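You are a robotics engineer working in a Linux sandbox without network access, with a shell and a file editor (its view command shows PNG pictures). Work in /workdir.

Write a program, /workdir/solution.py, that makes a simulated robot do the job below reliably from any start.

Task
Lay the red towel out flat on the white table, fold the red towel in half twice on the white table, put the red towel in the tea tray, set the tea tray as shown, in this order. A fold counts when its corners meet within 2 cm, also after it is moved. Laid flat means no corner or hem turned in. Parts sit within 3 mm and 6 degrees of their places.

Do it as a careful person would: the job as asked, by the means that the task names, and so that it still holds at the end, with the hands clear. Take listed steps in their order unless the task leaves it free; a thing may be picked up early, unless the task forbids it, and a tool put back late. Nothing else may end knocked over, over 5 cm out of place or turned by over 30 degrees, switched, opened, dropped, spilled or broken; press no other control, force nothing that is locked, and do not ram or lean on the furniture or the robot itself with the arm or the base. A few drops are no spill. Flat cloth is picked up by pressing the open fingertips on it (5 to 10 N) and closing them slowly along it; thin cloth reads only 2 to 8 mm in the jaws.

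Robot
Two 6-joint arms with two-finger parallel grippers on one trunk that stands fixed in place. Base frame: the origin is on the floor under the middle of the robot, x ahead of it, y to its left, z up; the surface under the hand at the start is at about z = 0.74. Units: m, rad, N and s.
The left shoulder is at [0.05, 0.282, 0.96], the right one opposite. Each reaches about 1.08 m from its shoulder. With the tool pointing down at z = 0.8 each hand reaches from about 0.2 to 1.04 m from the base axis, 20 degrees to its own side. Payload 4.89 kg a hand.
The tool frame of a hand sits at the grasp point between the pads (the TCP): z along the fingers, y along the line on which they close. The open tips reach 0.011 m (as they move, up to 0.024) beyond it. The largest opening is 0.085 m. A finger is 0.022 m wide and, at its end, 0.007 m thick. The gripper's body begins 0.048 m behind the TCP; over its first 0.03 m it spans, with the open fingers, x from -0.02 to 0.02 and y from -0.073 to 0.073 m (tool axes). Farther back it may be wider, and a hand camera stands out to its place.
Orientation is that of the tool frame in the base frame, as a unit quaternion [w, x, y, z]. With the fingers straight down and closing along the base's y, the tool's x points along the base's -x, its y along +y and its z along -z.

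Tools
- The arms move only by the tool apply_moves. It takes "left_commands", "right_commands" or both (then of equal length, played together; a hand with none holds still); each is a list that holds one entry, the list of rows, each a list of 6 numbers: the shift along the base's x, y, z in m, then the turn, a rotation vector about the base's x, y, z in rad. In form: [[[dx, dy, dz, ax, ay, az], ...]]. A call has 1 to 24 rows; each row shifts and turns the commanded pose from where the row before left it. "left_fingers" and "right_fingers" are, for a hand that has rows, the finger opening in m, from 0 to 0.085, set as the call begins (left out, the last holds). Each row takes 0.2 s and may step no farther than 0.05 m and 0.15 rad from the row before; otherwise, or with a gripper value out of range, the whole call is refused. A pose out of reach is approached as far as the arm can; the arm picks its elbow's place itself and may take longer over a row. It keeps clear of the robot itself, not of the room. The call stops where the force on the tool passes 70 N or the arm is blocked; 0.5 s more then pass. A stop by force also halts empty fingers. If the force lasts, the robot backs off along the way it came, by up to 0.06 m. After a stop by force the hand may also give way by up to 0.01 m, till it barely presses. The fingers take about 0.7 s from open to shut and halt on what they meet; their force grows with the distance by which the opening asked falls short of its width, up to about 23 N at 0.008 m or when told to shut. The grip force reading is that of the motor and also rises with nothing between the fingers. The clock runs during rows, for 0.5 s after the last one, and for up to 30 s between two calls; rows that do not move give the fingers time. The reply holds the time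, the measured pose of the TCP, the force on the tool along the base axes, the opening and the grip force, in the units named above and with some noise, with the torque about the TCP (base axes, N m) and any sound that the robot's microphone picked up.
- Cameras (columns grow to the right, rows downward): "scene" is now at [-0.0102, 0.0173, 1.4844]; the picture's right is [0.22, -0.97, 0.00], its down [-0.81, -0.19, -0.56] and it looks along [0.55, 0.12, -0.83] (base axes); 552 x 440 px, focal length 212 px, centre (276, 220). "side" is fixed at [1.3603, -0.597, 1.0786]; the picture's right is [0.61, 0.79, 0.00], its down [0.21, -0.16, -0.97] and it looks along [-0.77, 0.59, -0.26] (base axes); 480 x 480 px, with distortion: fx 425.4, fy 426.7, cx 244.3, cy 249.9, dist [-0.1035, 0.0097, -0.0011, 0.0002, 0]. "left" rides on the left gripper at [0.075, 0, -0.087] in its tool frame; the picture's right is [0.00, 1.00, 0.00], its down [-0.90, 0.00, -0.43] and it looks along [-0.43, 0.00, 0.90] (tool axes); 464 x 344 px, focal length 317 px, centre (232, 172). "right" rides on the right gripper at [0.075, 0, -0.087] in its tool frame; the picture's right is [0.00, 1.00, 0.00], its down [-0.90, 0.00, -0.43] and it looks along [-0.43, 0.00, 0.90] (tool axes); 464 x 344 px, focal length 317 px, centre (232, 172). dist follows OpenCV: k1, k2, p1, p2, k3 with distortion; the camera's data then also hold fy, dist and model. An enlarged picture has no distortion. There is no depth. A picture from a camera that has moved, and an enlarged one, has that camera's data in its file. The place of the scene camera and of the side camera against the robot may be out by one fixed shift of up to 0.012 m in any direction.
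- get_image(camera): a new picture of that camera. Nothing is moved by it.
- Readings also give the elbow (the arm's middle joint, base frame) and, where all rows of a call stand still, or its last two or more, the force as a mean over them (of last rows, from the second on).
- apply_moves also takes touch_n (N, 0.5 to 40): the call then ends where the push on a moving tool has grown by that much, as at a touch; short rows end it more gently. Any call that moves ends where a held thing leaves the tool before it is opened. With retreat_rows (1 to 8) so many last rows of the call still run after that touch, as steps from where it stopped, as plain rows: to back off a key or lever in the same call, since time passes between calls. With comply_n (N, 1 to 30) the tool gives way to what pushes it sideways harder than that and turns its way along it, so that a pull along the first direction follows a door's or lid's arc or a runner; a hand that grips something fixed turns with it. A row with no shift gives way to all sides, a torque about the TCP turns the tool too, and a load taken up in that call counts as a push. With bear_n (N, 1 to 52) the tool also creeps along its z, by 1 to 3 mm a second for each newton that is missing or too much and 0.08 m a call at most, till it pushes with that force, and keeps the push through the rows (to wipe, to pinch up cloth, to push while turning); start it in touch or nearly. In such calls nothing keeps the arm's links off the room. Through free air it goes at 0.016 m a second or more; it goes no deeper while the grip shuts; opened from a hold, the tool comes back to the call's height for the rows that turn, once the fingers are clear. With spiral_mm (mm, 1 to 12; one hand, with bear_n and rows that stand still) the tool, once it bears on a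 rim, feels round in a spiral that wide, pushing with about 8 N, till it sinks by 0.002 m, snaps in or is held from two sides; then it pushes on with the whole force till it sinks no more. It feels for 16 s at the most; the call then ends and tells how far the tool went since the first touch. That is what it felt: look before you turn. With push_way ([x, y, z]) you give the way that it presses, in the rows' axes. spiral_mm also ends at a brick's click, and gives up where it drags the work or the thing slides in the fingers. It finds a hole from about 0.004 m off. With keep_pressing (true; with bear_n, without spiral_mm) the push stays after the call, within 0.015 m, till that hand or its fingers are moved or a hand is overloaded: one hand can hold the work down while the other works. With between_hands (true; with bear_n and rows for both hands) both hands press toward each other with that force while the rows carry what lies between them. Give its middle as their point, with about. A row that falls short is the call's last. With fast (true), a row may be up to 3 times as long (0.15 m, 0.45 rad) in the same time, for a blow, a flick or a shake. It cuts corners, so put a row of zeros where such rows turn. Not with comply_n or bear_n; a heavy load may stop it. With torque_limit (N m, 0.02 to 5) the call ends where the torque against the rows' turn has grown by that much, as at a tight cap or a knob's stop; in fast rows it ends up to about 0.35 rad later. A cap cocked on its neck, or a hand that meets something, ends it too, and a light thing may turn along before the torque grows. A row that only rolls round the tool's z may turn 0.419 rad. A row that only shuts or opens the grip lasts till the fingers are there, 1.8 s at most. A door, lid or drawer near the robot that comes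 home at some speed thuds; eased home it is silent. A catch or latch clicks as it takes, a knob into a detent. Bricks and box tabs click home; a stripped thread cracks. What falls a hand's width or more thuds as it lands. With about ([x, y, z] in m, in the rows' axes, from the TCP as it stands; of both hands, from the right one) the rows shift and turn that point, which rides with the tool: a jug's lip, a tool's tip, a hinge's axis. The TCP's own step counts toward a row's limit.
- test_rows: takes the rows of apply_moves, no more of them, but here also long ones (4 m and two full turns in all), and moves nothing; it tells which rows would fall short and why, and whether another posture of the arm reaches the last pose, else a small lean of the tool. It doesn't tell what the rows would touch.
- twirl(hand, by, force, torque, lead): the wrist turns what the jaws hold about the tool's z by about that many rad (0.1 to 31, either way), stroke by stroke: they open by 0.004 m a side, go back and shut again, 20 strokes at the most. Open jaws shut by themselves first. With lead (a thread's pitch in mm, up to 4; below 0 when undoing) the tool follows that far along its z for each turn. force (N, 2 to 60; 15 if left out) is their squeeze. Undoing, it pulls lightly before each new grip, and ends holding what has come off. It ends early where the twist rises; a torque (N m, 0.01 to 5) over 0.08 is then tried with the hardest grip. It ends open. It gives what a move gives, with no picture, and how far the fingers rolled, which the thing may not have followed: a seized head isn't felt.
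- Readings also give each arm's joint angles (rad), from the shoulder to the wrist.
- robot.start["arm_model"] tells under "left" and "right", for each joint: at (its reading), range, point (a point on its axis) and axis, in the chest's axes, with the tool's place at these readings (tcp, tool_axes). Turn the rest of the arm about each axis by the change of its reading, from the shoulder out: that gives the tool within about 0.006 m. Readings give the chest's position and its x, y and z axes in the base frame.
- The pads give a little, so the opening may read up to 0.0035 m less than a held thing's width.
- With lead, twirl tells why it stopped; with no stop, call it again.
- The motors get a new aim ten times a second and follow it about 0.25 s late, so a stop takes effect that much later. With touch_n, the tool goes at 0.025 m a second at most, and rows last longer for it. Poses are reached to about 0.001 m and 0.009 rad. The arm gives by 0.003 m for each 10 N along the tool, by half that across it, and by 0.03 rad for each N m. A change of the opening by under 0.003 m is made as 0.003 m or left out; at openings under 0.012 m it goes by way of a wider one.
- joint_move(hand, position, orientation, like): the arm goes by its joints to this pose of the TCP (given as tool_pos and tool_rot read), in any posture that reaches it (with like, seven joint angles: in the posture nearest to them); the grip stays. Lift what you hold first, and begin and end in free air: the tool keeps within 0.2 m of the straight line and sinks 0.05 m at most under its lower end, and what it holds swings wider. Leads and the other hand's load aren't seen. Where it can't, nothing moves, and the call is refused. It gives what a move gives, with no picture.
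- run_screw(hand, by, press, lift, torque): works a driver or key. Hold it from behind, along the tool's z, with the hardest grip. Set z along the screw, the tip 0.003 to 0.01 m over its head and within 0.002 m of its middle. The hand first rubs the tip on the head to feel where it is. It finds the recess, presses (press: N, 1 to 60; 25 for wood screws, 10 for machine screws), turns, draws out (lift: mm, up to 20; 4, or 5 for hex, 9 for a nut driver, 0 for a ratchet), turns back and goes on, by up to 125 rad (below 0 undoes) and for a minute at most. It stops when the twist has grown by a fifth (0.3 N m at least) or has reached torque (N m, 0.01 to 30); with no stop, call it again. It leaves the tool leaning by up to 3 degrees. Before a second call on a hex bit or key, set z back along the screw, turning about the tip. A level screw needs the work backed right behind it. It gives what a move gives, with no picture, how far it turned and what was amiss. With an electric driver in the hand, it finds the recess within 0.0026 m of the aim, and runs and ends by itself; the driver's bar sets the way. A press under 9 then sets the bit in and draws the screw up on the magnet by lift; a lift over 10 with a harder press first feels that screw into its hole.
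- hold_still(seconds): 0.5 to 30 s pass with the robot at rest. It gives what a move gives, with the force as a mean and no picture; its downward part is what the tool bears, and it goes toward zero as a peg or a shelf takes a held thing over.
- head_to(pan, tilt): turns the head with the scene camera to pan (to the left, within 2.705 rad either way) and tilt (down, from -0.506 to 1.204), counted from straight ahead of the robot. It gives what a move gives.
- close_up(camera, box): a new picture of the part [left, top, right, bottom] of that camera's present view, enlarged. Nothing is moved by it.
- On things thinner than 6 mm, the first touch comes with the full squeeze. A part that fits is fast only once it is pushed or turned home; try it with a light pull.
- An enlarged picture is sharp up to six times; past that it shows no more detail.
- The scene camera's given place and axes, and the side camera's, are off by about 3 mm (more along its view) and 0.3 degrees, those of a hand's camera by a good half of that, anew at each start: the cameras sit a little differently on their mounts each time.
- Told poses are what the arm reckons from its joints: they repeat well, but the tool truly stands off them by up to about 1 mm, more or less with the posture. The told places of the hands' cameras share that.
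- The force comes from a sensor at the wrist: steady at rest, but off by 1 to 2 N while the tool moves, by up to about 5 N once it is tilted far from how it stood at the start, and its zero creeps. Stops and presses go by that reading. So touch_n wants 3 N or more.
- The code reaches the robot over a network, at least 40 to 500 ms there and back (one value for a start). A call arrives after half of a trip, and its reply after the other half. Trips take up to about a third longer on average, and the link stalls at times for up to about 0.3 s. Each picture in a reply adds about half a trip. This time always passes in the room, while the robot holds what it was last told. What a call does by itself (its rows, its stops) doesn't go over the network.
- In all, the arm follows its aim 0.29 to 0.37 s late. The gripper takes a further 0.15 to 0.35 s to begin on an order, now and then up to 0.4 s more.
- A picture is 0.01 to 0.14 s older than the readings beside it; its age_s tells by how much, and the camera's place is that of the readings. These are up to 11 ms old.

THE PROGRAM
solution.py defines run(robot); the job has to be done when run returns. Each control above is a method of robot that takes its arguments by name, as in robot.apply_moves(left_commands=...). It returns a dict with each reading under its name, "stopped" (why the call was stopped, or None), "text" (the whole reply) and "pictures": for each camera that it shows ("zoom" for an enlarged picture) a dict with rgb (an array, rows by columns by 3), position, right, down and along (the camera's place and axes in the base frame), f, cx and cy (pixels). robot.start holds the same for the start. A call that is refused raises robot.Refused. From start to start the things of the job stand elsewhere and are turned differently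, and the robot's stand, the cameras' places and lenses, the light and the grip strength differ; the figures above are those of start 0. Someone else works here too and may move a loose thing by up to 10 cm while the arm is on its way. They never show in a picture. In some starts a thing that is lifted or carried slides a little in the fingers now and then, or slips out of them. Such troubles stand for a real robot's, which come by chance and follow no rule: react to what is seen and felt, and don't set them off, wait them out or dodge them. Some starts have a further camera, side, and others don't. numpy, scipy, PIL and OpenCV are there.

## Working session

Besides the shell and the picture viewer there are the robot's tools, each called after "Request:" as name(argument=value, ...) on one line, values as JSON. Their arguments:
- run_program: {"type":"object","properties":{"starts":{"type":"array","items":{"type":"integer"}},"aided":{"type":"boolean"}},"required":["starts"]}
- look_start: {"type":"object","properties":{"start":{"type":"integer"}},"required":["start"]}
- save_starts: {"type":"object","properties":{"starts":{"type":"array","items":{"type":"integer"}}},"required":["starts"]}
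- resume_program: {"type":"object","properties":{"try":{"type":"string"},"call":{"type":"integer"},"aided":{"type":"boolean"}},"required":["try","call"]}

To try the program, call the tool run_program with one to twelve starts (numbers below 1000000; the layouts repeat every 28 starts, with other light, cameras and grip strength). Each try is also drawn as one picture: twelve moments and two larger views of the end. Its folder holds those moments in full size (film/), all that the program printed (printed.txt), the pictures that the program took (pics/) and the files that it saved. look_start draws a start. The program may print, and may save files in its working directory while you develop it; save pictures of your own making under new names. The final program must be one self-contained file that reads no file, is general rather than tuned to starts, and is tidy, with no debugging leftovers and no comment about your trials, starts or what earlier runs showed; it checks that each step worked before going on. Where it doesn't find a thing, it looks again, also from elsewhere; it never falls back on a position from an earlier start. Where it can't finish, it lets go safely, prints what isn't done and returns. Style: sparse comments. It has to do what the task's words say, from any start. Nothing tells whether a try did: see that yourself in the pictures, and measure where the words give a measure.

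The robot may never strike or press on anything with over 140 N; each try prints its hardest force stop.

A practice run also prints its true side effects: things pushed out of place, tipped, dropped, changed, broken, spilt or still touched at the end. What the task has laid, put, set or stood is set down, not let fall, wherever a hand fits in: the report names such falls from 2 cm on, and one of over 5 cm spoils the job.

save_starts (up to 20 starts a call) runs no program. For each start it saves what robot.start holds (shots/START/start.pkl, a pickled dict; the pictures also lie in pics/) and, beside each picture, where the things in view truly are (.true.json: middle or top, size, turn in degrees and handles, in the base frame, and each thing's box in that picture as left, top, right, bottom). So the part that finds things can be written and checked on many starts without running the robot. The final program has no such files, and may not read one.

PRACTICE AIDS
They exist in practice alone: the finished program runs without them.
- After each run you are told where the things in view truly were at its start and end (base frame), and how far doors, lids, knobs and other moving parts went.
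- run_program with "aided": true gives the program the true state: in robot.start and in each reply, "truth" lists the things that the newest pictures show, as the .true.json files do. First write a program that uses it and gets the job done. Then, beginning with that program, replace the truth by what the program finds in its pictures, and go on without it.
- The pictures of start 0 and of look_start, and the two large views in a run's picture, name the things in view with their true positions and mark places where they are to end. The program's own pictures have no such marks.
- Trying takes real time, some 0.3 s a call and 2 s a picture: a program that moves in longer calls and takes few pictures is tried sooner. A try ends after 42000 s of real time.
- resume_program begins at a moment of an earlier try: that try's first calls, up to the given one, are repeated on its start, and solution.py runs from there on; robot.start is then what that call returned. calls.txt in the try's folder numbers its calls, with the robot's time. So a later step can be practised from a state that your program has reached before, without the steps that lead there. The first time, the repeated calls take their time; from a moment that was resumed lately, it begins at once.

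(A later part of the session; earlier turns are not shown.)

```bash
cd /workdir; cat src/d_towel.py
```

```text
# ---------------------------------------------------------------- handling the towel

Pinch = namedtuple("Pinch", "opening inset skew twist")  # skew and twist turn place and hand off the bisector
DIAGONAL = Pinch(0.048, 0.062, 0.0, 0.0)  # well inside, since a sharply bent tip stays hooked
SQUARE = Pinch(0.042, 0.037, 0.22, -np.pi / 4)
ROUNDS = 10
HELD = 0.0014  # least opening with cloth in the jaws
# Height of the hand and its distance from the free end, as shares of the trailing length.
DRAPE = [(1.07, 0.0), (1.0, 0.0), (0.9, 0.2), (0.7, 0.48), (0.5, 0.69), (0.3, 0.85), (0.15, 0.93), (0.0, 1.0)]


def drape(end, way, length, drag):
    """Poses that lower hanging cloth so that its free end is trailed and never pushed."""
    return [shifted(end, -way * (length * (1 - out) + drag * up), length * up) for up, out in DRAPE]


def table_edge(view):
    """The y of the table's right edge."""
    grid = Grid((0.66, -0.5), (0.95, 0.0), 0.002)
    points = grid.points(TABLE_Z)
    rgb = view.sample(view.rgb, points)
    white = (rgb.max(2) - rgb.min(2) < 0.12 * rgb.max(2)) & (rgb.min(2) > 60) & view.sees(points)
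    white = ndimage.binary_opening(white, np.ones((5, 3)))
    rows = white.any(1)
    if rows.mean() < 0.3:
        raise Trouble("the table is not in sight")
    return float(np.percentile(grid.y[white[rows].argmax(1)], 25))


class Towel:
    def __init__(self, arms):
        self.arms = arms
        self.edge = None  # y of the table's right edge
        self.mid = None  # y of the middle of the spread towel
        self.near = 0.68  # x from where on the table is free
        self.held_side = 0  # the hem that was last in the hands: 1 far, -1 near

    def park(self):
        return pose((0.6, 0.27), 1.09)

    def survey(self):
        y = -0.06 if self.mid is None else self.mid
        self.arms.travel({"left": self.park(), "right": pose((0.65, y), 1.14, lean=(0.2, 0))},
                         0.9, fingers=OPEN, rest=1)
        view = self.arms.look("right")
        if self.mid is None:
            self.edge = table_edge(view)
            self.mid = self.edge + LONG / 2 + 0.022
        return Outline([view])

    def inspect(self, shape):
        """A sharper outline, each hand looking down on its own side."""
        spots = {}
        for hand in HANDS:
            y = self.mid + SIDE[hand] * 0.165
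            spots[hand] = pose((min(shape.middle[0] - 0.02, 0.82), y), 1.02, -SIDE[hand] * np.pi / 2,
                               (0.2, SIDE[hand] * 0.1))
        self.arms.travel(spots, 0.9, fingers=OPEN, rest=1)
        return Outline(shape.views + [self.arms.look(hand) for hand in HANDS])

    def touch_pose(self, hand, at, facing):
        """A pose with both fingertips level on the cloth, closing across the way it faces."""
        crowded = hand == "left" and at[1] > self.mid + 0.1
        liked = np.array([0.0, 0.25 if crowded else 0.0])
        options = []
        for swerve in (0, -0.2, 0.2, -0.45, 0.45, -0.8, 0.8):
            for flip in (0, -np.pi, np.pi, -2 * np.pi, 2 * np.pi):
                yaw = bearing(facing) + swerve + flip
                for lean in np.arange(-0.45, 0.46, 0.05):
                    p = pose(at, CLOTH_Z, yaw, lean * heading(yaw))
                    options.append((dist(p[4:], liked) + 1.5 * abs(swerve) + 0.4 * abs(np.sin(flip / 2)), p))
        options.sort(key=lambda option: option[0])
        for _, p in options:
            if can_roll(hand, p) and in_reach(hand, p):
                return p
        return eased(hand, next(p for _, p in options if can_roll(hand, p)))

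    def pinch(self, spots, opening, newtons):
        """Pinch up the cloth at each spot; tells which hands hold some."""
        arms = self.arms
        short_by = 0.013 * (opening / OPEN) ** 2
        arms.move({hand: [shifted(p, z=0.04), shifted(p, z=0.003 - short_by)]
                   for hand, p in spots.items()}, speed=0.12, fingers=opening)
        arms.grip(spots, opening, 4, bear_n=newtons)
        arms.grip(spots, 0.0, 4, bear_n=newtons)
        arms.play({hand: [[0, 0, 0.012, 0, 0, 0]] * 2 for hand in spots})
        return [hand for hand in spots if arms.width(hand) > HELD + 0.0004]

    def take(self, corners, shape, how):
        """Take a corner in each of the given hands."""
        corners = dict(corners)

        def spots():
            return {hand: self.touch_pose(hand, c.at + how.inset * heading(bearing(c.inward) + SIDE[hand] * how.skew),
                                          heading(bearing(c.inward) + SIDE[hand] * how.twist))
                    for hand, c in corners.items()}

        for _ in range(3):
            self.arms.travel({hand: shifted(p, z=0.12) for hand, p in spots().items()},
                             0.88, fingers=OPEN, rest=1)
            for hand, expected in corners.items():
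                close = Outline(shape.views + [self.arms.look(hand)])
                near = [c for c in close.corners(widest=3.0) if dist(c.at, expected.at) < 0.05]
                if not near:
                    raise Trouble("a corner is not where it was")
                corners[hand] = min(near, key=lambda c: c.angle + 20 * dist(c.at, expected.at))
            for hand in self.pinch(spots(), how.opening, 8):
                del corners[hand]
            if not corners:
                return
            self.arms.grip(corners, how.opening, 2)
            how = how._replace(opening=how.opening + 0.006, inset=how.inset + 0.004)
        raise Trouble("a corner could not be pinched")

    def holding(self, hands):
        if any(self.arms.width(hand) < HELD for hand in hands):
            raise Trouble("the towel slipped out of the fingers")

    def carry(self, paths, speed=0.15, **options):
        self.arms.move(paths, speed, **options)
        self.holding(paths)

    def stretch(self, x, z, yaws, most):
        """Lift the towel in both hands and draw it taut; tells the gap between the hands."""
        arms = self.arms
        gap = min(dist(arms.pose("left")[:3], arms.pose("right")[:3]), most) - 0.015
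        left = self.mid + 0.2
        self.carry({"left": pose((x, left), z, yaws["left"], (0, 0.15)),
                    "right": pose((x, left - gap), z, yaws["right"])}, rest=2)
        taut = arms.feel("right", shifted(arms.pose("right"), (gap - most) * Y), 3.0)
        self.holding(HANDS)
        return dist(*(arms.pose(hand)[:2] for hand in HANDS)) - 0.006 * taut

    def trail(self, ends, way, length, drag):
        """Draw the held hem taut and trail the towel onto the table, the hands ending about their poses."""
        start = ends["left"][0] - way * (length + drag)
        gap = self.stretch(np.clip(start, self.near + 0.06, 0.88), CLOTH_Z + SHORT + 0.01,
                           {hand: p[3] for hand, p in ends.items()}, LONG - 0.03)
        paths = {hand: drape(shifted(p, SIDE[hand] * gap / 2 * Y), way * X, length, drag)
                 for hand, p in ends.items()}
        self.carry({hand: path[0] for hand, path in paths.items()}, rest=3)
        self.carry(paths, 0.13)

    def lay_by_far_hem(self):
        length = SHORT - 0.016 - 0.7 * DIAGONAL.inset
        self.trail({hand: pose((1.03, self.mid + 0.012), CLOTH_Z + 0.008, SIDE[hand] * -2.2,
                               (0.3, 0.1 * (hand == "left"))) for hand in HANDS}, 1, length, 1.05 - self.near - length)
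        self.arms.grip(HANDS, 0.03, 3)
        self.arms.shift(HANDS, 0.02 * X, 0.07)

    def lay_by_near_hem(self):
        arms, opening = self.arms, SQUARE.opening
        pull, back = opening / 2 + 0.015, 0.016
        self.trail({hand: pose((self.near + 0.03 + pull - back, self.mid), CLOTH_Z + 0.017, -SIDE[hand] * np.pi / 2,
                               (0, 0.2 * (hand == "left"))) for hand in HANDS}, -1, SHORT - 0.04, 0.08)
        arms.shift(HANDS, back * X, -0.014, speed=0.05)
        for part in (0.0, 0.6, 1.0):
            arms.grip(HANDS, part * opening, 3, bear_n=6)
        arms.play({hand: [[-pull / 4, 0.001 * SIDE[hand], 0, 0, 0, 0]] * 4 for hand in HANDS}, bear_n=4)
        arms.shift(HANDS, z=0.07)

    def lay_by_hem(self, corners, shape, side):
        if side > 0:
            self.take(corners, shape, DIAGONAL)
            self.lay_by_far_hem()
        else:
            self.take(corners, shape, SQUARE)
            self.lay_by_near_hem()
        self.held_side = side

    def left_view(self):
        self.arms.travel({"left": pose((0.77, self.mid + 0.14), 1.07, -np.pi / 2, (0.1, 0.08))},
                         0.9, fingers=OPEN, rest=1)
        return Outline([self.arms.look("left")])

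    def best_hem(self, shape, corners, least=0.45):
        """Two corners with a long hem lying on top between them, and the side that the hem is on."""
        best, best_score = None, 0.0
        for left in corners:
            for right in corners:
                length, way = dist(left.at, right.at), unit(left.at - right.at)
                if not 0.34 < length < LONG + 0.03 or way[1] < 0.5 or max(left.at[0], right.at[0]) > 1.1:
                    continue
                line = np.linspace(right.at, left.at, 21)[3:-2]
                for side in (1, -1):
                    inward = side * left_of(way)
                    bare = np.mean(TOP.at(shape.mask, line - 0.04 * inward) < 0.5)
                    score = min(shape.along_stripes(line + 0.035 * inward, way), bare + 0.45)
                    score -= sum(0.25 * max(0.0, c.angle - 1.7) for c in (left, right)) + 1.5 * max(0, 0.43 - length)
                    rank = score + 0.5 * (side != self.held_side)
                    if score > least and rank > best_score:
                        best, best_score = ({"left": left, "right": right}, side), rank
        return best

    def open_out(self, shape, hint):
        """From a heap: take a corner, then the one opposite, till a long hem lies bare."""
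        arms = self.arms
        tips = shape.corners(widest=3.0)
        self.take({"right": min(tips, key=lambda c: c.angle - 6 * dist(c.at, shape.middle)
                                + 12 * max(0, c.at[0] - 0.95, c.at[1] - 0.1, self.mid - 0.23 - c.at[1])
                                - (hint is not None and dist(c.at, hint) < 0.06))}, shape, DIAGONAL)
        path = drape(pose((0.70, self.mid - 0.45), CLOTH_Z, 0.8), unit((-0.2, -1)), 0.544 - DIAGONAL.inset, 0.12)[:5]
        self.carry({"right": [shifted(arms.pose("right"), z=0.2), path[0]]}, 0.22, rest=3)
        self.carry({"right": path}, 0.18)
        shape, tried, across = self.left_view(), None, 0.548 - 2 * DIAGONAL.inset
        for _ in range(3):
            held = arms.pose("right")[:2]
            tips = [c for c in shape.corners(widest=2.7) if c.at[1] > held[1] + 0.15]
            if not tips:
                break
            self.take({"left": max(tips, key=lambda c: dist(c.at, held) - 0.04 * c.angle
                                   - 0.1 * (tried is not None and dist(c.at, tried) < 0.08))}, shape, DIAGONAL)
            gap = self.stretch(0.88, CLOTH_Z + 0.28, {"left": -np.pi / 2, "right": np.pi / 2}, across)
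            end = np.array([self.near + 0.05, self.mid + across / 2 - 0.03])
            ends = {"left": pose(end, CLOTH_Z + 0.01, -np.pi / 2, (0, 0.2)),
                    "right": pose(end - gap * Y, CLOTH_Z + 0.02, np.pi / 2)}
            self.carry({hand: drape(p, -X, 0.24, 0.04) for hand, p in ends.items()})
            arms.grip(["left"], 0.05, 3)
            tried = end if gap < across - 0.01 else None
            shape = self.left_view()
            in_hand = Corner(ends["right"][:2] - (DIAGONAL.inset - 0.01) * Y, Y, 0.0)
            hem = self.best_hem(shape, [c for c in shape.corners(widest=2.6)
                                        if dist(c.at, in_hand.at) > 0.12] + [in_hand], 0.2)
            if hem:
                corners, way = hem
                if corners["right"] is in_hand:
                    del corners["right"]
                else:
                    arms.grip(["right"], 0.05, 3)
                return self.lay_by_hem(corners, shape, way)
        raise Trouble("no long hem came to lie bare")

    def is_flat(self, shape):
        frame = shape.frame()
        full = sides(frame)[0::2].min() > SHORT - 0.012 and sides(frame)[1::2].min() > LONG - 0.015
        return full and shape.dents(frame).max() < 0.008

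    def untuck(self, hand, corner, inward, depth):
        """Lift the cloth behind a tucked corner and set it down so that the tip trails out."""
        arms, facing = self.arms, left_of(inward)
        spot = self.touch_pose(hand, corner + np.clip(2 * depth + 0.05, 0.072, 0.11) * inward,
                               facing * np.sign(facing[1]) * -SIDE[hand])
        arms.travel({hand: shifted(spot, z=0.1)}, 0.88, fingers=0.04)
        self.pinch({hand: spot}, 0.04, 8)
        arms.move({hand: [shifted(spot, z=0.05), shifted(spot, 0.02 * inward, 0.03),
                          shifted(spot, 0.03 * inward, 0.004)]}, 0.06)
        arms.grip([hand], 0.03, 3)
        arms.shift([hand], z=0.06)

    def smooth(self, shape, k):
        """Press on two opposite tips and draw them out to their places."""
        arms, frame = self.arms, shape.spread()
        spots, pulls = {}, {}
        for hand, j in zip(HANDS, (k % 2 + 2, k % 2)):
            inward = bisector(frame, j)
            tip = shape.rim[np.argmin(shape.rim @ inward + 0.2 * np.linalg.norm(shape.rim - frame[j], axis=1))]
            at = tip + 0.013 * inward
            at[1] = max(at[1], self.edge + 0.008)
            spots[hand] = eased(hand, pose(at, CLOTH_Z + 0.001, -SIDE[hand] * np.pi / 2, (0, 0.2 * (hand == "left"))))
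            pulls[hand] = frame[j] - tip - 0.005 * inward
            pulls[hand][1] = max(pulls[hand][1], self.edge + 0.004 - at[1])
        spots = {hand: eased(hand, shifted(p, pulls[hand] + 0.005 * X)) - pose(pulls[hand] + 0.005 * X, 0)
                 for hand, p in spots.items()}
        arms.travel({hand: shifted(p, z=0.03) for hand, p in spots.items()}, 0.86, fingers=0.0)
        arms.move(spots, 0.08)
        arms.grip(HANDS, 0.0, 3, bear_n=4)
        count = 2 + int(max(map(np.linalg.norm, pulls.values())) / 0.008)
        arms.play({hand: [[*(pull / count), 0, 0, 0, 0]] * count for hand, pull in pulls.items()}, bear_n=4)
        arms.shift(HANDS, z=0.07)

    def touch_up(self, shape):
        """Mend the corners of the spread towel one at a time, as long as they are not far off."""
        last = None
        for _ in range(5):
            frame = shape.spread()
            dents = shape.dents(frame)
            if self.is_flat(shape) or dents.max() > 0.075:
                break
            depths = [((shape.rim - frame[k]) @ bisector(frame, k)).min() for k in range(4)]
            k = int(np.argmax(dents + depths))
            sharp = any(dist(c.at, frame[k]) < depths[k] + 0.025 for c in shape.corners(15, 1.8))
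            if k == last or not sharp:
                self.untuck("left" if k > 1 else "right", frame[k], bisector(frame, k), depths[k])
                shape = self.inspect(self.survey())
            self.smooth(shape, k)
            shape, last = self.inspect(self.survey()), k
        return shape

    def let_go(self):
        """Bring whatever cloth is held down to the table and open the hands."""
        arms = self.arms
        hands = [hand for hand in HANDS if HELD < arms.width(hand) < 0.016]
        for hand in set(HANDS) - set(hands):
            arms.travel({hand: pose((0.6, 0.3 * SIDE[hand]), 1.09)}, 0.9, fingers=OPEN)
        if not hands:
            return None
        gap = min(dist(*(arms.pose(hand)[:2] for hand in HANDS)), 0.4) if len(hands) == 2 else 0.0
        paths = {}
        for hand in hands:
            here = arms.pose(hand)
            end = pose((self.near + 0.06, self.mid + SIDE[hand] * gap / 2), CLOTH_Z + 0.01, here[3],
                       (0, 0.25 * (hand == "left")))
            paths[hand] = [shifted(here, z=0.03)] + drape(end, -X, 0.26, 0.0)
        arms.move(paths, 0.18)
        arms.grip(hands, 0.05, 3)
        return arms.pose(hands[0])[:2]

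    def lay_flat(self):
        hint = None
        for _ in range(ROUNDS):
            try:
                shape = self.survey()
                if shape.area > 0.85 * LONG * SHORT and self.held_side < 0:
                    shape = self.touch_up(self.inspect(shape))
                    if self.is_flat(shape):
                        return shape
                hem = self.best_hem(shape, shape.corners(widest=2.6))
                if hem:
                    self.lay_by_hem(hem[0], shape, hem[1])
                else:
                    self.open_out(shape, hint)
                hint = None
            except Trouble as trouble:
                print("Trying again:", trouble)
                hint = self.let_go()
        raise Trouble("the towel does not lie flat")
```

```bash
cd /workdir; cat src/e_fold.py src/g_run.py; for f in dev/hook.py dev/r11.py dev/r12.py dev/x.py dev/r13.py brief.sh om.sh zz.sh; do echo "=== $f"; cat $f; done
```

```text
# ---------------------------------------------------------------- folding

JUT = 0.035  # how far the folded towel is pushed over the table's edge
CREASE = 0.042  # opening for pinching up the first crease


def ends(frame):
    """The middles of a frame's right and left sides."""
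    return (frame[0] + frame[1]) / 2, (frame[2] + frame[3]) / 2


class Folder(Towel):
    def close_view(self, at, height=0.44):
        """The outline of the folded towel, from straight above."""
        self.arms.travel({"left": self.park(), "right": viewpoint("right", at, height)}, 0.9, fingers=OPEN, rest=1)
        return Outline([self.arms.look("right")], CLOTH_Z + 0.002)

    def fold_lengthwise(self, shape):
        """Pinch up both ends of the long middle line, and lay the two halves down as one."""
        arms = self.arms
        right, left = ends(shape.frame())
        half = dist(left, right) / 2 - 0.022

        def bar(middle, z, angle=np.pi / 2, tilt=0.0):
            return {hand: pose(middle + SIDE[hand] * half * heading(angle), z, angle - np.pi * (hand == "right"),
                               (tilt, 0.35 * (hand == "left"))) for hand in HANDS}

        def carry(steps, **options):
            self.carry({hand: [step[hand] for step in steps] for hand in HANDS}, 0.12, **options)

        spots = bar((left + right) / 2, CLOTH_Z, bearing(left - right))
        arms.travel({hand: shifted(p, z=0.1) for hand, p in spots.items()}, 0.88, fingers=CREASE)
        if len(self.pinch(spots, CREASE, 8)) < 2:
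            raise Trouble("the crease could not be pinched")
        length = (SHORT - CREASE) / 2
        end = np.array([self.near + 0.045 + CREASE / 2, self.mid])
        path = drape(pose(end, CLOTH_Z + 0.013), -X, length, 0.06)
        top = CLOTH_Z + length + 0.03
        carry([{hand: shifted(p, z=top - CLOTH_Z) for hand, p in spots.items()}, bar(path[0][:2], top, tilt=0.3)], rest=4)
        carry([bar(p[:2], p[2], tilt=tilt) for p, tilt in zip(path, np.linspace(0.3, 0.5, len(path)))])
        arms.grip(HANDS, 0.02, 3)
        arms.shift(HANDS, -0.035 * X, 0.05, speed=0.1)
        return self.inspect(self.close_view(end + 0.5 * length * X))

    def push(self, start, end):
        """Press on the folded towel with open fingers and move it along the table."""
        arms = self.arms
        arms.travel({"left": self.park(), "right": shifted(start, z=0.04)}, 0.86, fingers=OPEN)
        arms.move({"right": shifted(start, z=0.003)}, 0.06)
        arms.grip(["right"], OPEN, 4, bear_n=3)
        way = end - start
        count = int(max(np.linalg.norm(way[:2]) / 0.008, abs(way[3]) / 0.07)) + 1
        arms.play({"right": [[way[0] / count, way[1] / count, 0, 0, 0, way[3] / count]] * count}, bear_n=3)
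        arms.shift(["right"], z=0.08)

    def slide_out(self, shape):
        """Slide the towel till its right end juts over the table's edge."""
        end = ends(shape.frame())[0]
        by = (self.edge - JUT - end[1]) * Y
        spot = pose(end + 0.07 * Y, CLOTH_Z - 0.008, np.pi / 2)
        self.push(spot, shifted(spot, by))
        return self.close_view(shape.middle + by)

    def take_end(self, shape):
        """Take the jutting end by its faces; tells where the fingertips are."""
        arms = self.arms
        right, left = ends(shape.frame())
        way = unit(left - right)
        at = right + way * (self.edge - 0.004 - right[1]) / way[1]
        yaw = bearing(way) - np.pi / 2
        jaws = pose(at, TABLE_Z + 0.003, yaw, 1.4 * way)
        arms.move({"right": [pose(at - 0.1 * way, 0.9, yaw, 0.8 * way), shifted(jaws, -0.08 * way)]}, fingers=0.07)
        arms.move({"right": jaws}, 0.08)
        arms.grip(["right"], 0.0, 5)
        self.holding(["right"])
        return at

    def left_end(self, near):
        """The middle of the strip's left end and the way it points, as the left hand sees them."""
        self.arms.move({"left": viewpoint("left", near, 0.3, -0.8)}, rest=1)
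        mask = Outline([self.arms.look("left")], CLOTH_Z + 0.002).mask
        frame = Shape(mask & (TOP.y > TOP.y[mask.any(0)].max() - 0.11), "towel").frame()
        return ends(frame)[1], unit(left_of(frame[2] - frame[3]) + ends(frame)[1] - ends(frame)[0])

    def fold_crosswise(self, shape):
        """Take the strip's right end, draw the strip to the edge and lay that end on the other."""
        arms = self.arms
        length = dist(*ends(shape.frame()))
        shape = self.slide_out(shape)
        end = ends(shape.frame())[1]
        at = self.take_end(shape)
        clamped, way = length - dist(at, end), unit(end - at)
        end = end - way * (end[1] - self.edge - length / 2 - 0.035)

        def over(back, up, lean):
            return pose(end - back * way, CLOTH_Z + up, bearing(way) - np.pi / 2, lean * way)

        free, half, last = length - clamped, length / 2, clamped + 0.006
        self.carry({"right": [over(free, 0.02, 1.35), over(free - 0.04, 0.07, 0.9), over(free - 0.12, 0.14, 0.4)]}, 0.1)
        end, way = self.left_end(end)
        end = end + 0.003 * X
        arms.move({"left": self.park()})
        self.carry({"right": [over(half, half - clamped - 0.01, -0.1), over(0.15, 0.12, -0.6),
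                              over(last + 0.04, 0.06, -0.8), over(last, 0.035, -0.8)]}, 0.1)
        self.carry({"right": over(last, 0.012, -0.8)}, 0.06)
        arms.grip(["right"], 0.022, 3)
        arms.shift(["right"], 0.05 * way, 0.055, speed=0.08)
        return self.close_view(end - way * half / 2)

    def put_in(self, shape, middle, angle, floor):
        """Lay the folded towel in the tray, whose long way is at an angle."""
        arms = self.arms
        x = self.take_end(self.slide_out(shape))[0]
        length, way = LONG / 2 - JUT, heading(angle)
        top = floor + length + 0.05
        self.carry({"right": [pose((x, self.edge + out), TABLE_Z + up, 0.0, (0, lean)) for out, up, lean in
                              ((0.0, 0.03, 1.3), (0.03, 0.1, 1.0), (0.09, 0.17, 0.5), (0.14, top - TABLE_Z, 0.0))]}, 0.12)
        path = drape(pose(middle + (LONG / 4 - JUT) * way, floor + 0.014, angle + np.pi / 2), way, length, 0.07)
        self.carry({"right": shifted(path[0], z=top - path[0][2])}, 0.15, rest=4)
        self.carry({"right": [p + pose((0, 0), 0, lean=-tilt * way)
                              for p, tilt in zip(path, np.linspace(0.0, 0.7, len(path)))]}, 0.1)
        arms.grip(["right"], 0.022, 3)
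        arms.shift(["right"], 0.05 * way, 0.055, speed=0.08)

    def is_folded(self, shape, size):
        """Whether the layers lie so truly on each other that the outline has the size of one."""
        frame = shape.frame()
        more = sides(frame) - np.tile(size, 2)
        return -0.02 < more.min() and more.max() < 0.014 and shape.dents(frame).max() < 0.016

    def fold_twice(self, shape):
        shape = self.fold_lengthwise(shape)
        if not self.is_folded(shape, (SHORT / 2, LONG)):
            raise Trouble("the corners of the first fold do not meet")
        shape = self.fold_crosswise(shape)
        if not self.is_folded(shape, (SHORT / 2, LONG / 2)):
            raise Trouble("the corners of the second fold do not meet")
        return shape


# ---------------------------------------------------------------- the job

STEPS = ["lay the towel flat", "fold it twice", "put it in the tray", "set the tray"]


def stow_towel(towel, tea, done):
    """Flatten, fold and put in the towel, starting over where a step fails."""
    for _ in range(4):
        done.clear()
        shape = towel.lay_flat()
        try:
            done.append(STEPS[0])
            shape = towel.fold_twice(shape)
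            done.append(STEPS[1])
            tea.take_stock()
            way = wrap(2 * tea.angle) / 2
            towel.put_in(shape, tea.on_tray(TOWEL_BAY) + 0.008 * heading(way), way, TRAY_FLOOR + 0.002)
            shape = towel.close_view(tea.on_tray(TOWEL_BAY))
            done.append(STEPS[2])
            return
        except Trouble as trouble:
            print("Starting over:", trouble)
            towel.let_go()
            towel.held_side = 0
    raise Trouble("the towel does not stay folded")


def run(robot):
    arms, done = Arms(robot), []
    towel = Folder(arms)
    try:
        towel.survey()
        tea = TeaSet(arms, towel.edge)
        stow_towel(towel, tea, done)
        tea.set_tray()
        done.append(STEPS[3])
    except Trouble as trouble:
        print("Stopped:", trouble)
    print("Not done: " + ", ".join(STEPS[len(done):]) if len(done) < len(STEPS) else "Done.")
=== dev/hook.py


# ======== development hook
import time as _t, pickle as _pk, functools as _ft, traceback as _tb
_LOG=open('log.txt','w'); _T0=_t.time(); _S={'n':0,'truth':None,'calls':0,'depth':0}
def log(*a): print('[%4d c%d t%d]'%(_t.time()-_T0,_S['calls'],_S.get('time',0)),*a,file=_LOG,flush=True)
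def _f(v):
    if isinstance(v,Corner): return 'C(%.3f,%.3f in%.2f a%d)'%(*v.at,bearing(v.inward),np.degrees(v.angle))
    if isinstance(v,Shape): return 'O(%.3f)'%(v.area/0.135)
    if isinstance(v,dict): return '{'+', '.join('%s:%s'%(str(k)[0],_f(x)) for k,x in v.items())+'}'
    if isinstance(v,np.ndarray): return str(np.round(v,3).tolist()) if v.size<13 else 'arr'
    if isinstance(v,(list,tuple)): return '['+', '.join(_f(x) for x in v)+']'
    if isinstance(v,float): return '%.4g'%v
    return str(v)[:60]
def _towel():
    for t in _S['truth'] or []:
        if t['name']=='red towel': return t
def _tt(t):
    c=np.array(t['own_corners']); d=np.linalg.norm(c-np.roll(c,-1,0),axis=1)
    return 'TRUE %s sides %s top %s open %s'%(t['own_corners'],(d*1000).astype(int).tolist(),t['top_z'],t['lies_open'])
_call=Arms.call
def _c(self,tool,**a):
    r=_call(self,tool,**a); _S['calls']+=1; _S['time']=self.now['time']; _S['arms']=self
    if r.get('truth'): _S['truth']=r['truth']
    if r.get('stopped') and 'as much as was asked' not in r['stopped']: log('   stop:',r['stopped'][:110])
    return r
Arms.call=_c
def _wrap(cls,name,args=True,truth=False,width=False,side=False):
    f=getattr(cls,name)
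    @_ft.wraps(f)
    def w(self,*a,**k):
        if args: log('>',name,*[_f(x) for x in a])
        try: r=f(self,*a,**k)
        except Trouble as e:
            log('!',name,e); raise
        arms=_S.get('arms')
        if side and SIDECAM and 'side' in arms.robot.start.get('pictures',{'side':1}):
            try: arms.call('get_image',camera='side')
            except Trouble: pass
        t=_towel()
        if r is not None or truth or width:
            log('<',name,_f(r) if r is not None else '', 'w %.4f %.4f'%(arms.width('left'),arms.width('right')) if width else '', _tt(t) if truth and t else '')
        return r
    setattr(cls,name,w)
SIDECAM=False
_oi=Outline.__init__
def _o(self,*a,**k):
    _oi(self,*a,**k)
    P=TOP.points(CLOTH_Z)[::2,::2]; im=np.zeros(P.shape,np.uint8)
    for v in self.views:
        s=v.sees(P); im[s]=np.clip(v.sample(v.rgb,P)[s][:,::-1],0,255)
    im[tuple((self.cells//2).T)]=(0,255,0)
    c=lambda p:tuple(int(round(a)) for a in ((np.array(p[:2])-TOP.low)/TOP.step/2)[::-1])
    t=_towel()
    for i,m in enumerate(t['own_corners'] if t else []): cv2.circle(im,c(m),3,[(0,0,0),(255,0,0),(255,0,255),(0,200,255)][i],-1)
    x0=0.22 if self.middle[0]<0.6 else 0.6
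    (a,b),(d,e)=c((x0,-0.38)),c((x0+0.5,0.28)); im=np.ascontiguousarray(im[b:e,a:d][::-1,::-1])
    cv2.putText(im,'c%d v%d %.2f/%s ch%.2f'%(_S['calls'],len(self.views),self.area/0.135,t and t['lies_open'],self.changed),(3,14),0,0.45,(0,255,255),1)
    _S['n']+=1; cv2.imwrite('o_%03d_%s.png'%(_S['n'],len(self.views)),im)
Outline.__init__=_o
for _n in ('survey','inspect','left_view'): _wrap(Towel,_n,args=False,truth=True)
for _n in ('open_out','lay_by_far_hem','lay_by_near_hem','let_go'): _wrap(Towel,_n)
_wrap(Towel,'pinch',width=True); _wrap(Towel,'stretch',args=False,truth=True,side=True,width=True)
_wrap(Towel,'best_hem',args=False)
_ins=Towel.inspect
def _ins2(self,shape):
    shape=_ins(self,shape); fr=shape.frame(); t=_towel()
    log('FLAT' if self.is_flat(shape) else 'notflat','sides',_f((sides(fr)*1000).round()),'dents',_f(shape.dents(fr)*1000//1),'sp',_f(shape.dents(shape.spread())*1000//1),[round(float(a.angle),2) for a in shape.corners(15,2.3)])
    return shape
Towel.inspect=_ins2
_wrap(Towel,'untuck'); _wrap(Towel,'smooth')
def _corn():
    w=_towel()
    if not w: return ''
    c=np.array(w['own_corners']); D=np.linalg.norm(c[:,None]-c[None],axis=2)
    return 'top %s '%w['top_z']+'D '+' '.join('%d'%(1000*D[i,j]) for i,j in((0,3),(1,2),(0,1),(2,3),(0,2),(1,3)))
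def said(label,shape):
    fr=shape.frame(); log(label,'at',_f(fr[0]),'sides',_f((sides(fr)*1000).round()),'dents',_f(shape.dents(fr)*1000//1),_corn(),_cs())
def peek(t,label='',side=True):
    a=t.arms
    if side and 'side' in SIDES: a.call('get_image',camera='side')
    else: a.call('get_image',camera='right')
    w=_towel()
    if w:
        c=np.array(w['own_corners']); D=np.linalg.norm(c[:,None]-c[None],axis=2)
        log('PEEK',label,'w %.4f %.4f'%(a.width('left'),a.width('right')),w['own_corners'],'top',w['top_z'],'d03 %d d12 %d d01 %d d23 %d d02 %d d13 %d'%tuple(1000*D[i,j] for i,j in((0,3),(1,2),(0,1),(2,3),(0,2),(1,3))))
SIDES=['side']
def C(t,label,cam='right'):
    t.arms.call('get_image',camera=cam); c=np.array(_towel()['own_corners'])
    log('%-10s'%label,'w %.4f %.4f'%(t.arms.width('left'),t.arms.width('right')),' '.join('(%d,%d,%d)'%tuple(np.round((p-[0,0,0.74])*1000)) for p in c),'top',_towel()['top_z'])
    return c
def _cs():
    w=_towel()
    return ' '.join('(%d,%d,%d)'%tuple(np.round((np.array(p)-[0,0,0.74])*1000)) for p in w['own_corners']) if w else ''
def zoom(t,p,half,name):
    a=t.arms; v=View(a.call('get_image',camera='side')['pictures']['side']); u=v.project(np.array([p]))[0]
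    r=a.call('close_up',camera='side',box=[int(u[0]-half),int(u[1]-half),int(u[0]+half),int(u[1]+half)])
    _S['n']+=1; cv2.imwrite('z_%03d_%s.png'%(_S['n'],name),cv2.resize(np.asarray(r['pictures']['zoom']['rgb'])[...,::-1],(250,250),interpolation=cv2.INTER_AREA))
def _near(kind,at):
    c=[t for t in _S['truth'] or [] if kind.name in t['name']]
    if not c: return ''
    t=min(c,key=lambda t:dist(t['centre'][:2],at)); return 'err(%.1f,%.1f) z%.3f t%s'%(*(1000*(at-t['centre'][:2])),t['foot_top_z'][0],t['tilt'])
if 'TeaSet' in globals():
    _pk0=peak
    def peak(s,g):
        r=_pk0(s,g); _S['sc']=_S.get('sc',[])+[round(float(r[1]),2)]; return r
    _pp=TeaSet.pinpoint
    def _pp2(self,kind,at,base,yaw):
        try: r=_pp(self,kind,at,base,yaw)
        except Trouble as e: log('! pin',e,_S['sc'][-1],_near(kind,at)); raise
        log('pin',kind.name,'(%.4f,%.4f) moved %.1f yaw %.1f sc'%(*r,1000*dist(r,at),yaw),_S['sc'][-1],_near(kind,r)); return r
    TeaSet.pinpoint=_pp2
    _sv=TeaSet.survey
    def _sv2(self,*a):
        _S['sc']=[]
        try: _sv(self,*a)
        except Trouble as e: log('! TEA survey',e); raise
        log('TEA tray',_f(self.middle),'%.3f'%self.angle,''.join(t.kind.name.split()[1][0] for t in self.things),_S['sc'][-len(self.things):],'tray %.2f'%max(_S['sc'][:42]),_f(self.fallen))
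        log('   ',[_near(t.kind,t.at) for t in self.things])
    TeaSet.survey=_sv2
    _sd=TeaSet.set_down
    def _sd2(self,kind,at,base,rim,yaw):
        r=_sd(self,kind,at,base,rim,yaw); a=self.arms; p=a.pose('right')
        log('down',r,'lack %.1f off %s'%(1000*(p[2]-kind.hold-base),_f((1000*(p[:2]-at)).round(1))),'F',_f(a.force('right')),'w',a.width('right')); return r
    TeaSet.set_down=_sd2
    _si=TeaSet.sight
    def _si2(self,kind,at,base,yaw):
        low=self.arms.pose('right')[2]<0.845
        try: r=_si(self,kind,at,base,yaw)
        except Trouble as e: log('! sight',e,_S['sc'][-1]); raise
        if low: log('   low look',_S['sc'][-1],'off %.1f'%(1000*dist(r,at)))
        return r
    TeaSet.sight=_si2
    _wrap(TeaSet,'take_fallen',width=True); _wrap(TeaSet,'stand_up')
    _wrap(TeaSet,'bring',args=False); _wrap(TeaSet,'pick',args=False,width=True)
    _call1=Arms.call
    def _c1(self,tool,**a):
        r=_call1(self,tool,**a)
        if 'spiral_mm' in a: log('SPIRAL',r['stopped'],r['text'][:200].replace('\n',' '))
        return r
    Arms.call=_c1
=== dev/r11.py
def _stage(name,label):
    f=getattr(Folder,name)
    def w(self,*a,**k):
        try: r=f(self,*a,**k)
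        except Trouble as e: log('!',label,e); raise
        if r is not None: said(label,r)
        return r
    setattr(Folder,name,w)
_stage('fold_lengthwise','FOLD1'); _stage('slide_out','SLID'); _stage('fold_crosswise','FOLD2'); _stage('put_in','PUT')
_cv=Folder.close_view
def _cv2(self,at,*a):
    r=_cv(self,at,*a)
    if at[0]<0.6: said('IN',r)
    return r
Folder.close_view=_cv2
=== dev/r12.py
TeaSet.set_tray=lambda self:None
=== dev/x.py
def setup(robot,edge):
    arms=Arms(robot); t=Folder(arms); t.edge=edge; t.mid=edge+LONG/2+0.022; _S['arms']=arms; return arms,t
_ZV={}
def zm(t,cam,p,half,name,size=330):
    a=t.arms
    if cam not in _ZV: _ZV[cam]=View(a.call('get_image',camera=cam)['pictures'][cam])
    v=_ZV[cam]; u=v.project(np.array([p]))[0]; h=half*v.f/dist(p,v.origin)
    r=a.call('close_up',camera=cam,box=[int(u[0]-h),int(u[1]-0.75*h),int(u[0]+h),int(u[1]+0.75*h)])
    im=cv2.resize(np.asarray(r['pictures']['zoom']['rgb'])[...,::-1],(size,int(size*0.75)),interpolation=cv2.INTER_AREA)
    _S['n']+=1; cv2.imwrite('z_%03d_%s.png'%(_S['n'],name),im); log('zm',name,_cs())
=== dev/r13.py
def run(robot):
    arms,t=setup(robot,EDGE)
    here={h:arms.pose(h) for h in HANDS}; gap=here['left'][1]-here['right'][1]
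    length=SHORT-0.016-0.7*DIAGONAL.inset
    for yaw,lx in TRIALS:
        paths={h:drape(pose((1.0,t.mid+0.012+SIDE[h]*gap/2),CLOTH_Z+0.008,SIDE[h]*-yaw,(lx,0.35*(h=='left'))),X,length,1.0-0.66-length) for h in HANDS}
        t.carry({h:shifted(p[0],z=0.05) for h,p in paths.items()},0.15,rest=4)
        zm(t,'scene',(0.68,t.mid,0.9),0.3,'h%.1f_%.1f'%(yaw,lx))
        t.carry(paths,0.13)
        zm(t,'scene',(0.82,t.mid,0.75),0.3,'e%.1f_%.1f'%(yaw,lx)); log(_corn())
        t.carry({h:shifted(p[-1],(-0.1,0),0.3) for h,p in paths.items()},0.15)
EDGE=-0.331; TRIALS=[(1.57,0.3),(1.0,0.3),(2.7,0.3),(1.57,0.0),(2.2,0.3)]
=== brief.sh
#!/bin/bash
for d in runs/$1_start*$2; do echo "## ${d#*start}"; grep -E "PARAM|flat|FLAT|> lay_by|> open|> untuck|> smooth|> let_go|! |FOLD|SLID|END|IN |> stand_up|SPIRAL|stop:" $d/log.txt | sed -E 's/^\[ *[0-9]* (c[0-9]*) t[0-9]*\]/\1/; s/> lay_by_//; s/\.0([],])/\1/g; s/, /,/g; s/(untuck .).*,.*,.*\] /\1 /; s/ O\([0-9.]*\)//; s/Pinch.*inset=//; s/ \[[0-9.,]*\]$//; s/notflat sides/no/; s/FLAT sides/FLAT/; s/ dents / /; s/ sp \[[0-9,]*\]//; s/ None//; s/ at \[[^]]*\] sides//; s/ \([-0-9,]*\)//g; s/; the commanded.*//; s/ top 0\./ t/' | cut -c1-110 | tr '\n' '|'; tail -1 $d/log.txt | cut -c1-16; done
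=== om.sh
#!/bin/bash
# om.sh cols files... : montage of small outline drawings
python3 - "$@" <<'PY'
import sys,cv2,numpy as np,re
cols=int(sys.argv[1]); ims=[]
for f in sys.argv[2:]:
    im=cv2.imread(f)
    if im.shape[0]>260: s=250/im.shape[0]; im=cv2.resize(im,None,fx=s,fy=s,interpolation=cv2.INTER_AREA)
    b=np.zeros((250,336,3),np.uint8); im=im[:250,:336]; b[:im.shape[0],:im.shape[1]]=im
    cv2.putText(b,re.sub(r'runs/|pics/|start|\.png','',f),(3,244),0,0.45,(0,255,255),1); ims.append(b)
while len(ims)%cols: ims.append(np.zeros_like(ims[0]))
cv2.imwrite('v/m1.png',np.vstack([np.hstack(ims[i:i+cols]) for i in range(0,len(ims),cols)]))
PY
=== zz.sh
#!/bin/bash
# zz.sh cols files : montage of zooms
python3 - "$@" <<'PY'
import sys,cv2,numpy as np
cols=int(sys.argv[1]); ims=[cv2.imread(f) for f in sys.argv[2:]]
for im,f in zip(ims,sys.argv[2:]): cv2.putText(im,f.split('z_')[-1][4:-4],(3,14),0,0.5,(255,0,0),1)
ims=[cv2.resize(i,ims[0].shape[1::-1]) for i in ims]
while len(ims)%cols: ims.append(ims[0]*0)
cv2.imwrite('v/m1.png',np.vstack([np.hstack(ims[i:i+cols]) for i in range(0,len(ims),cols)]))
PY
```

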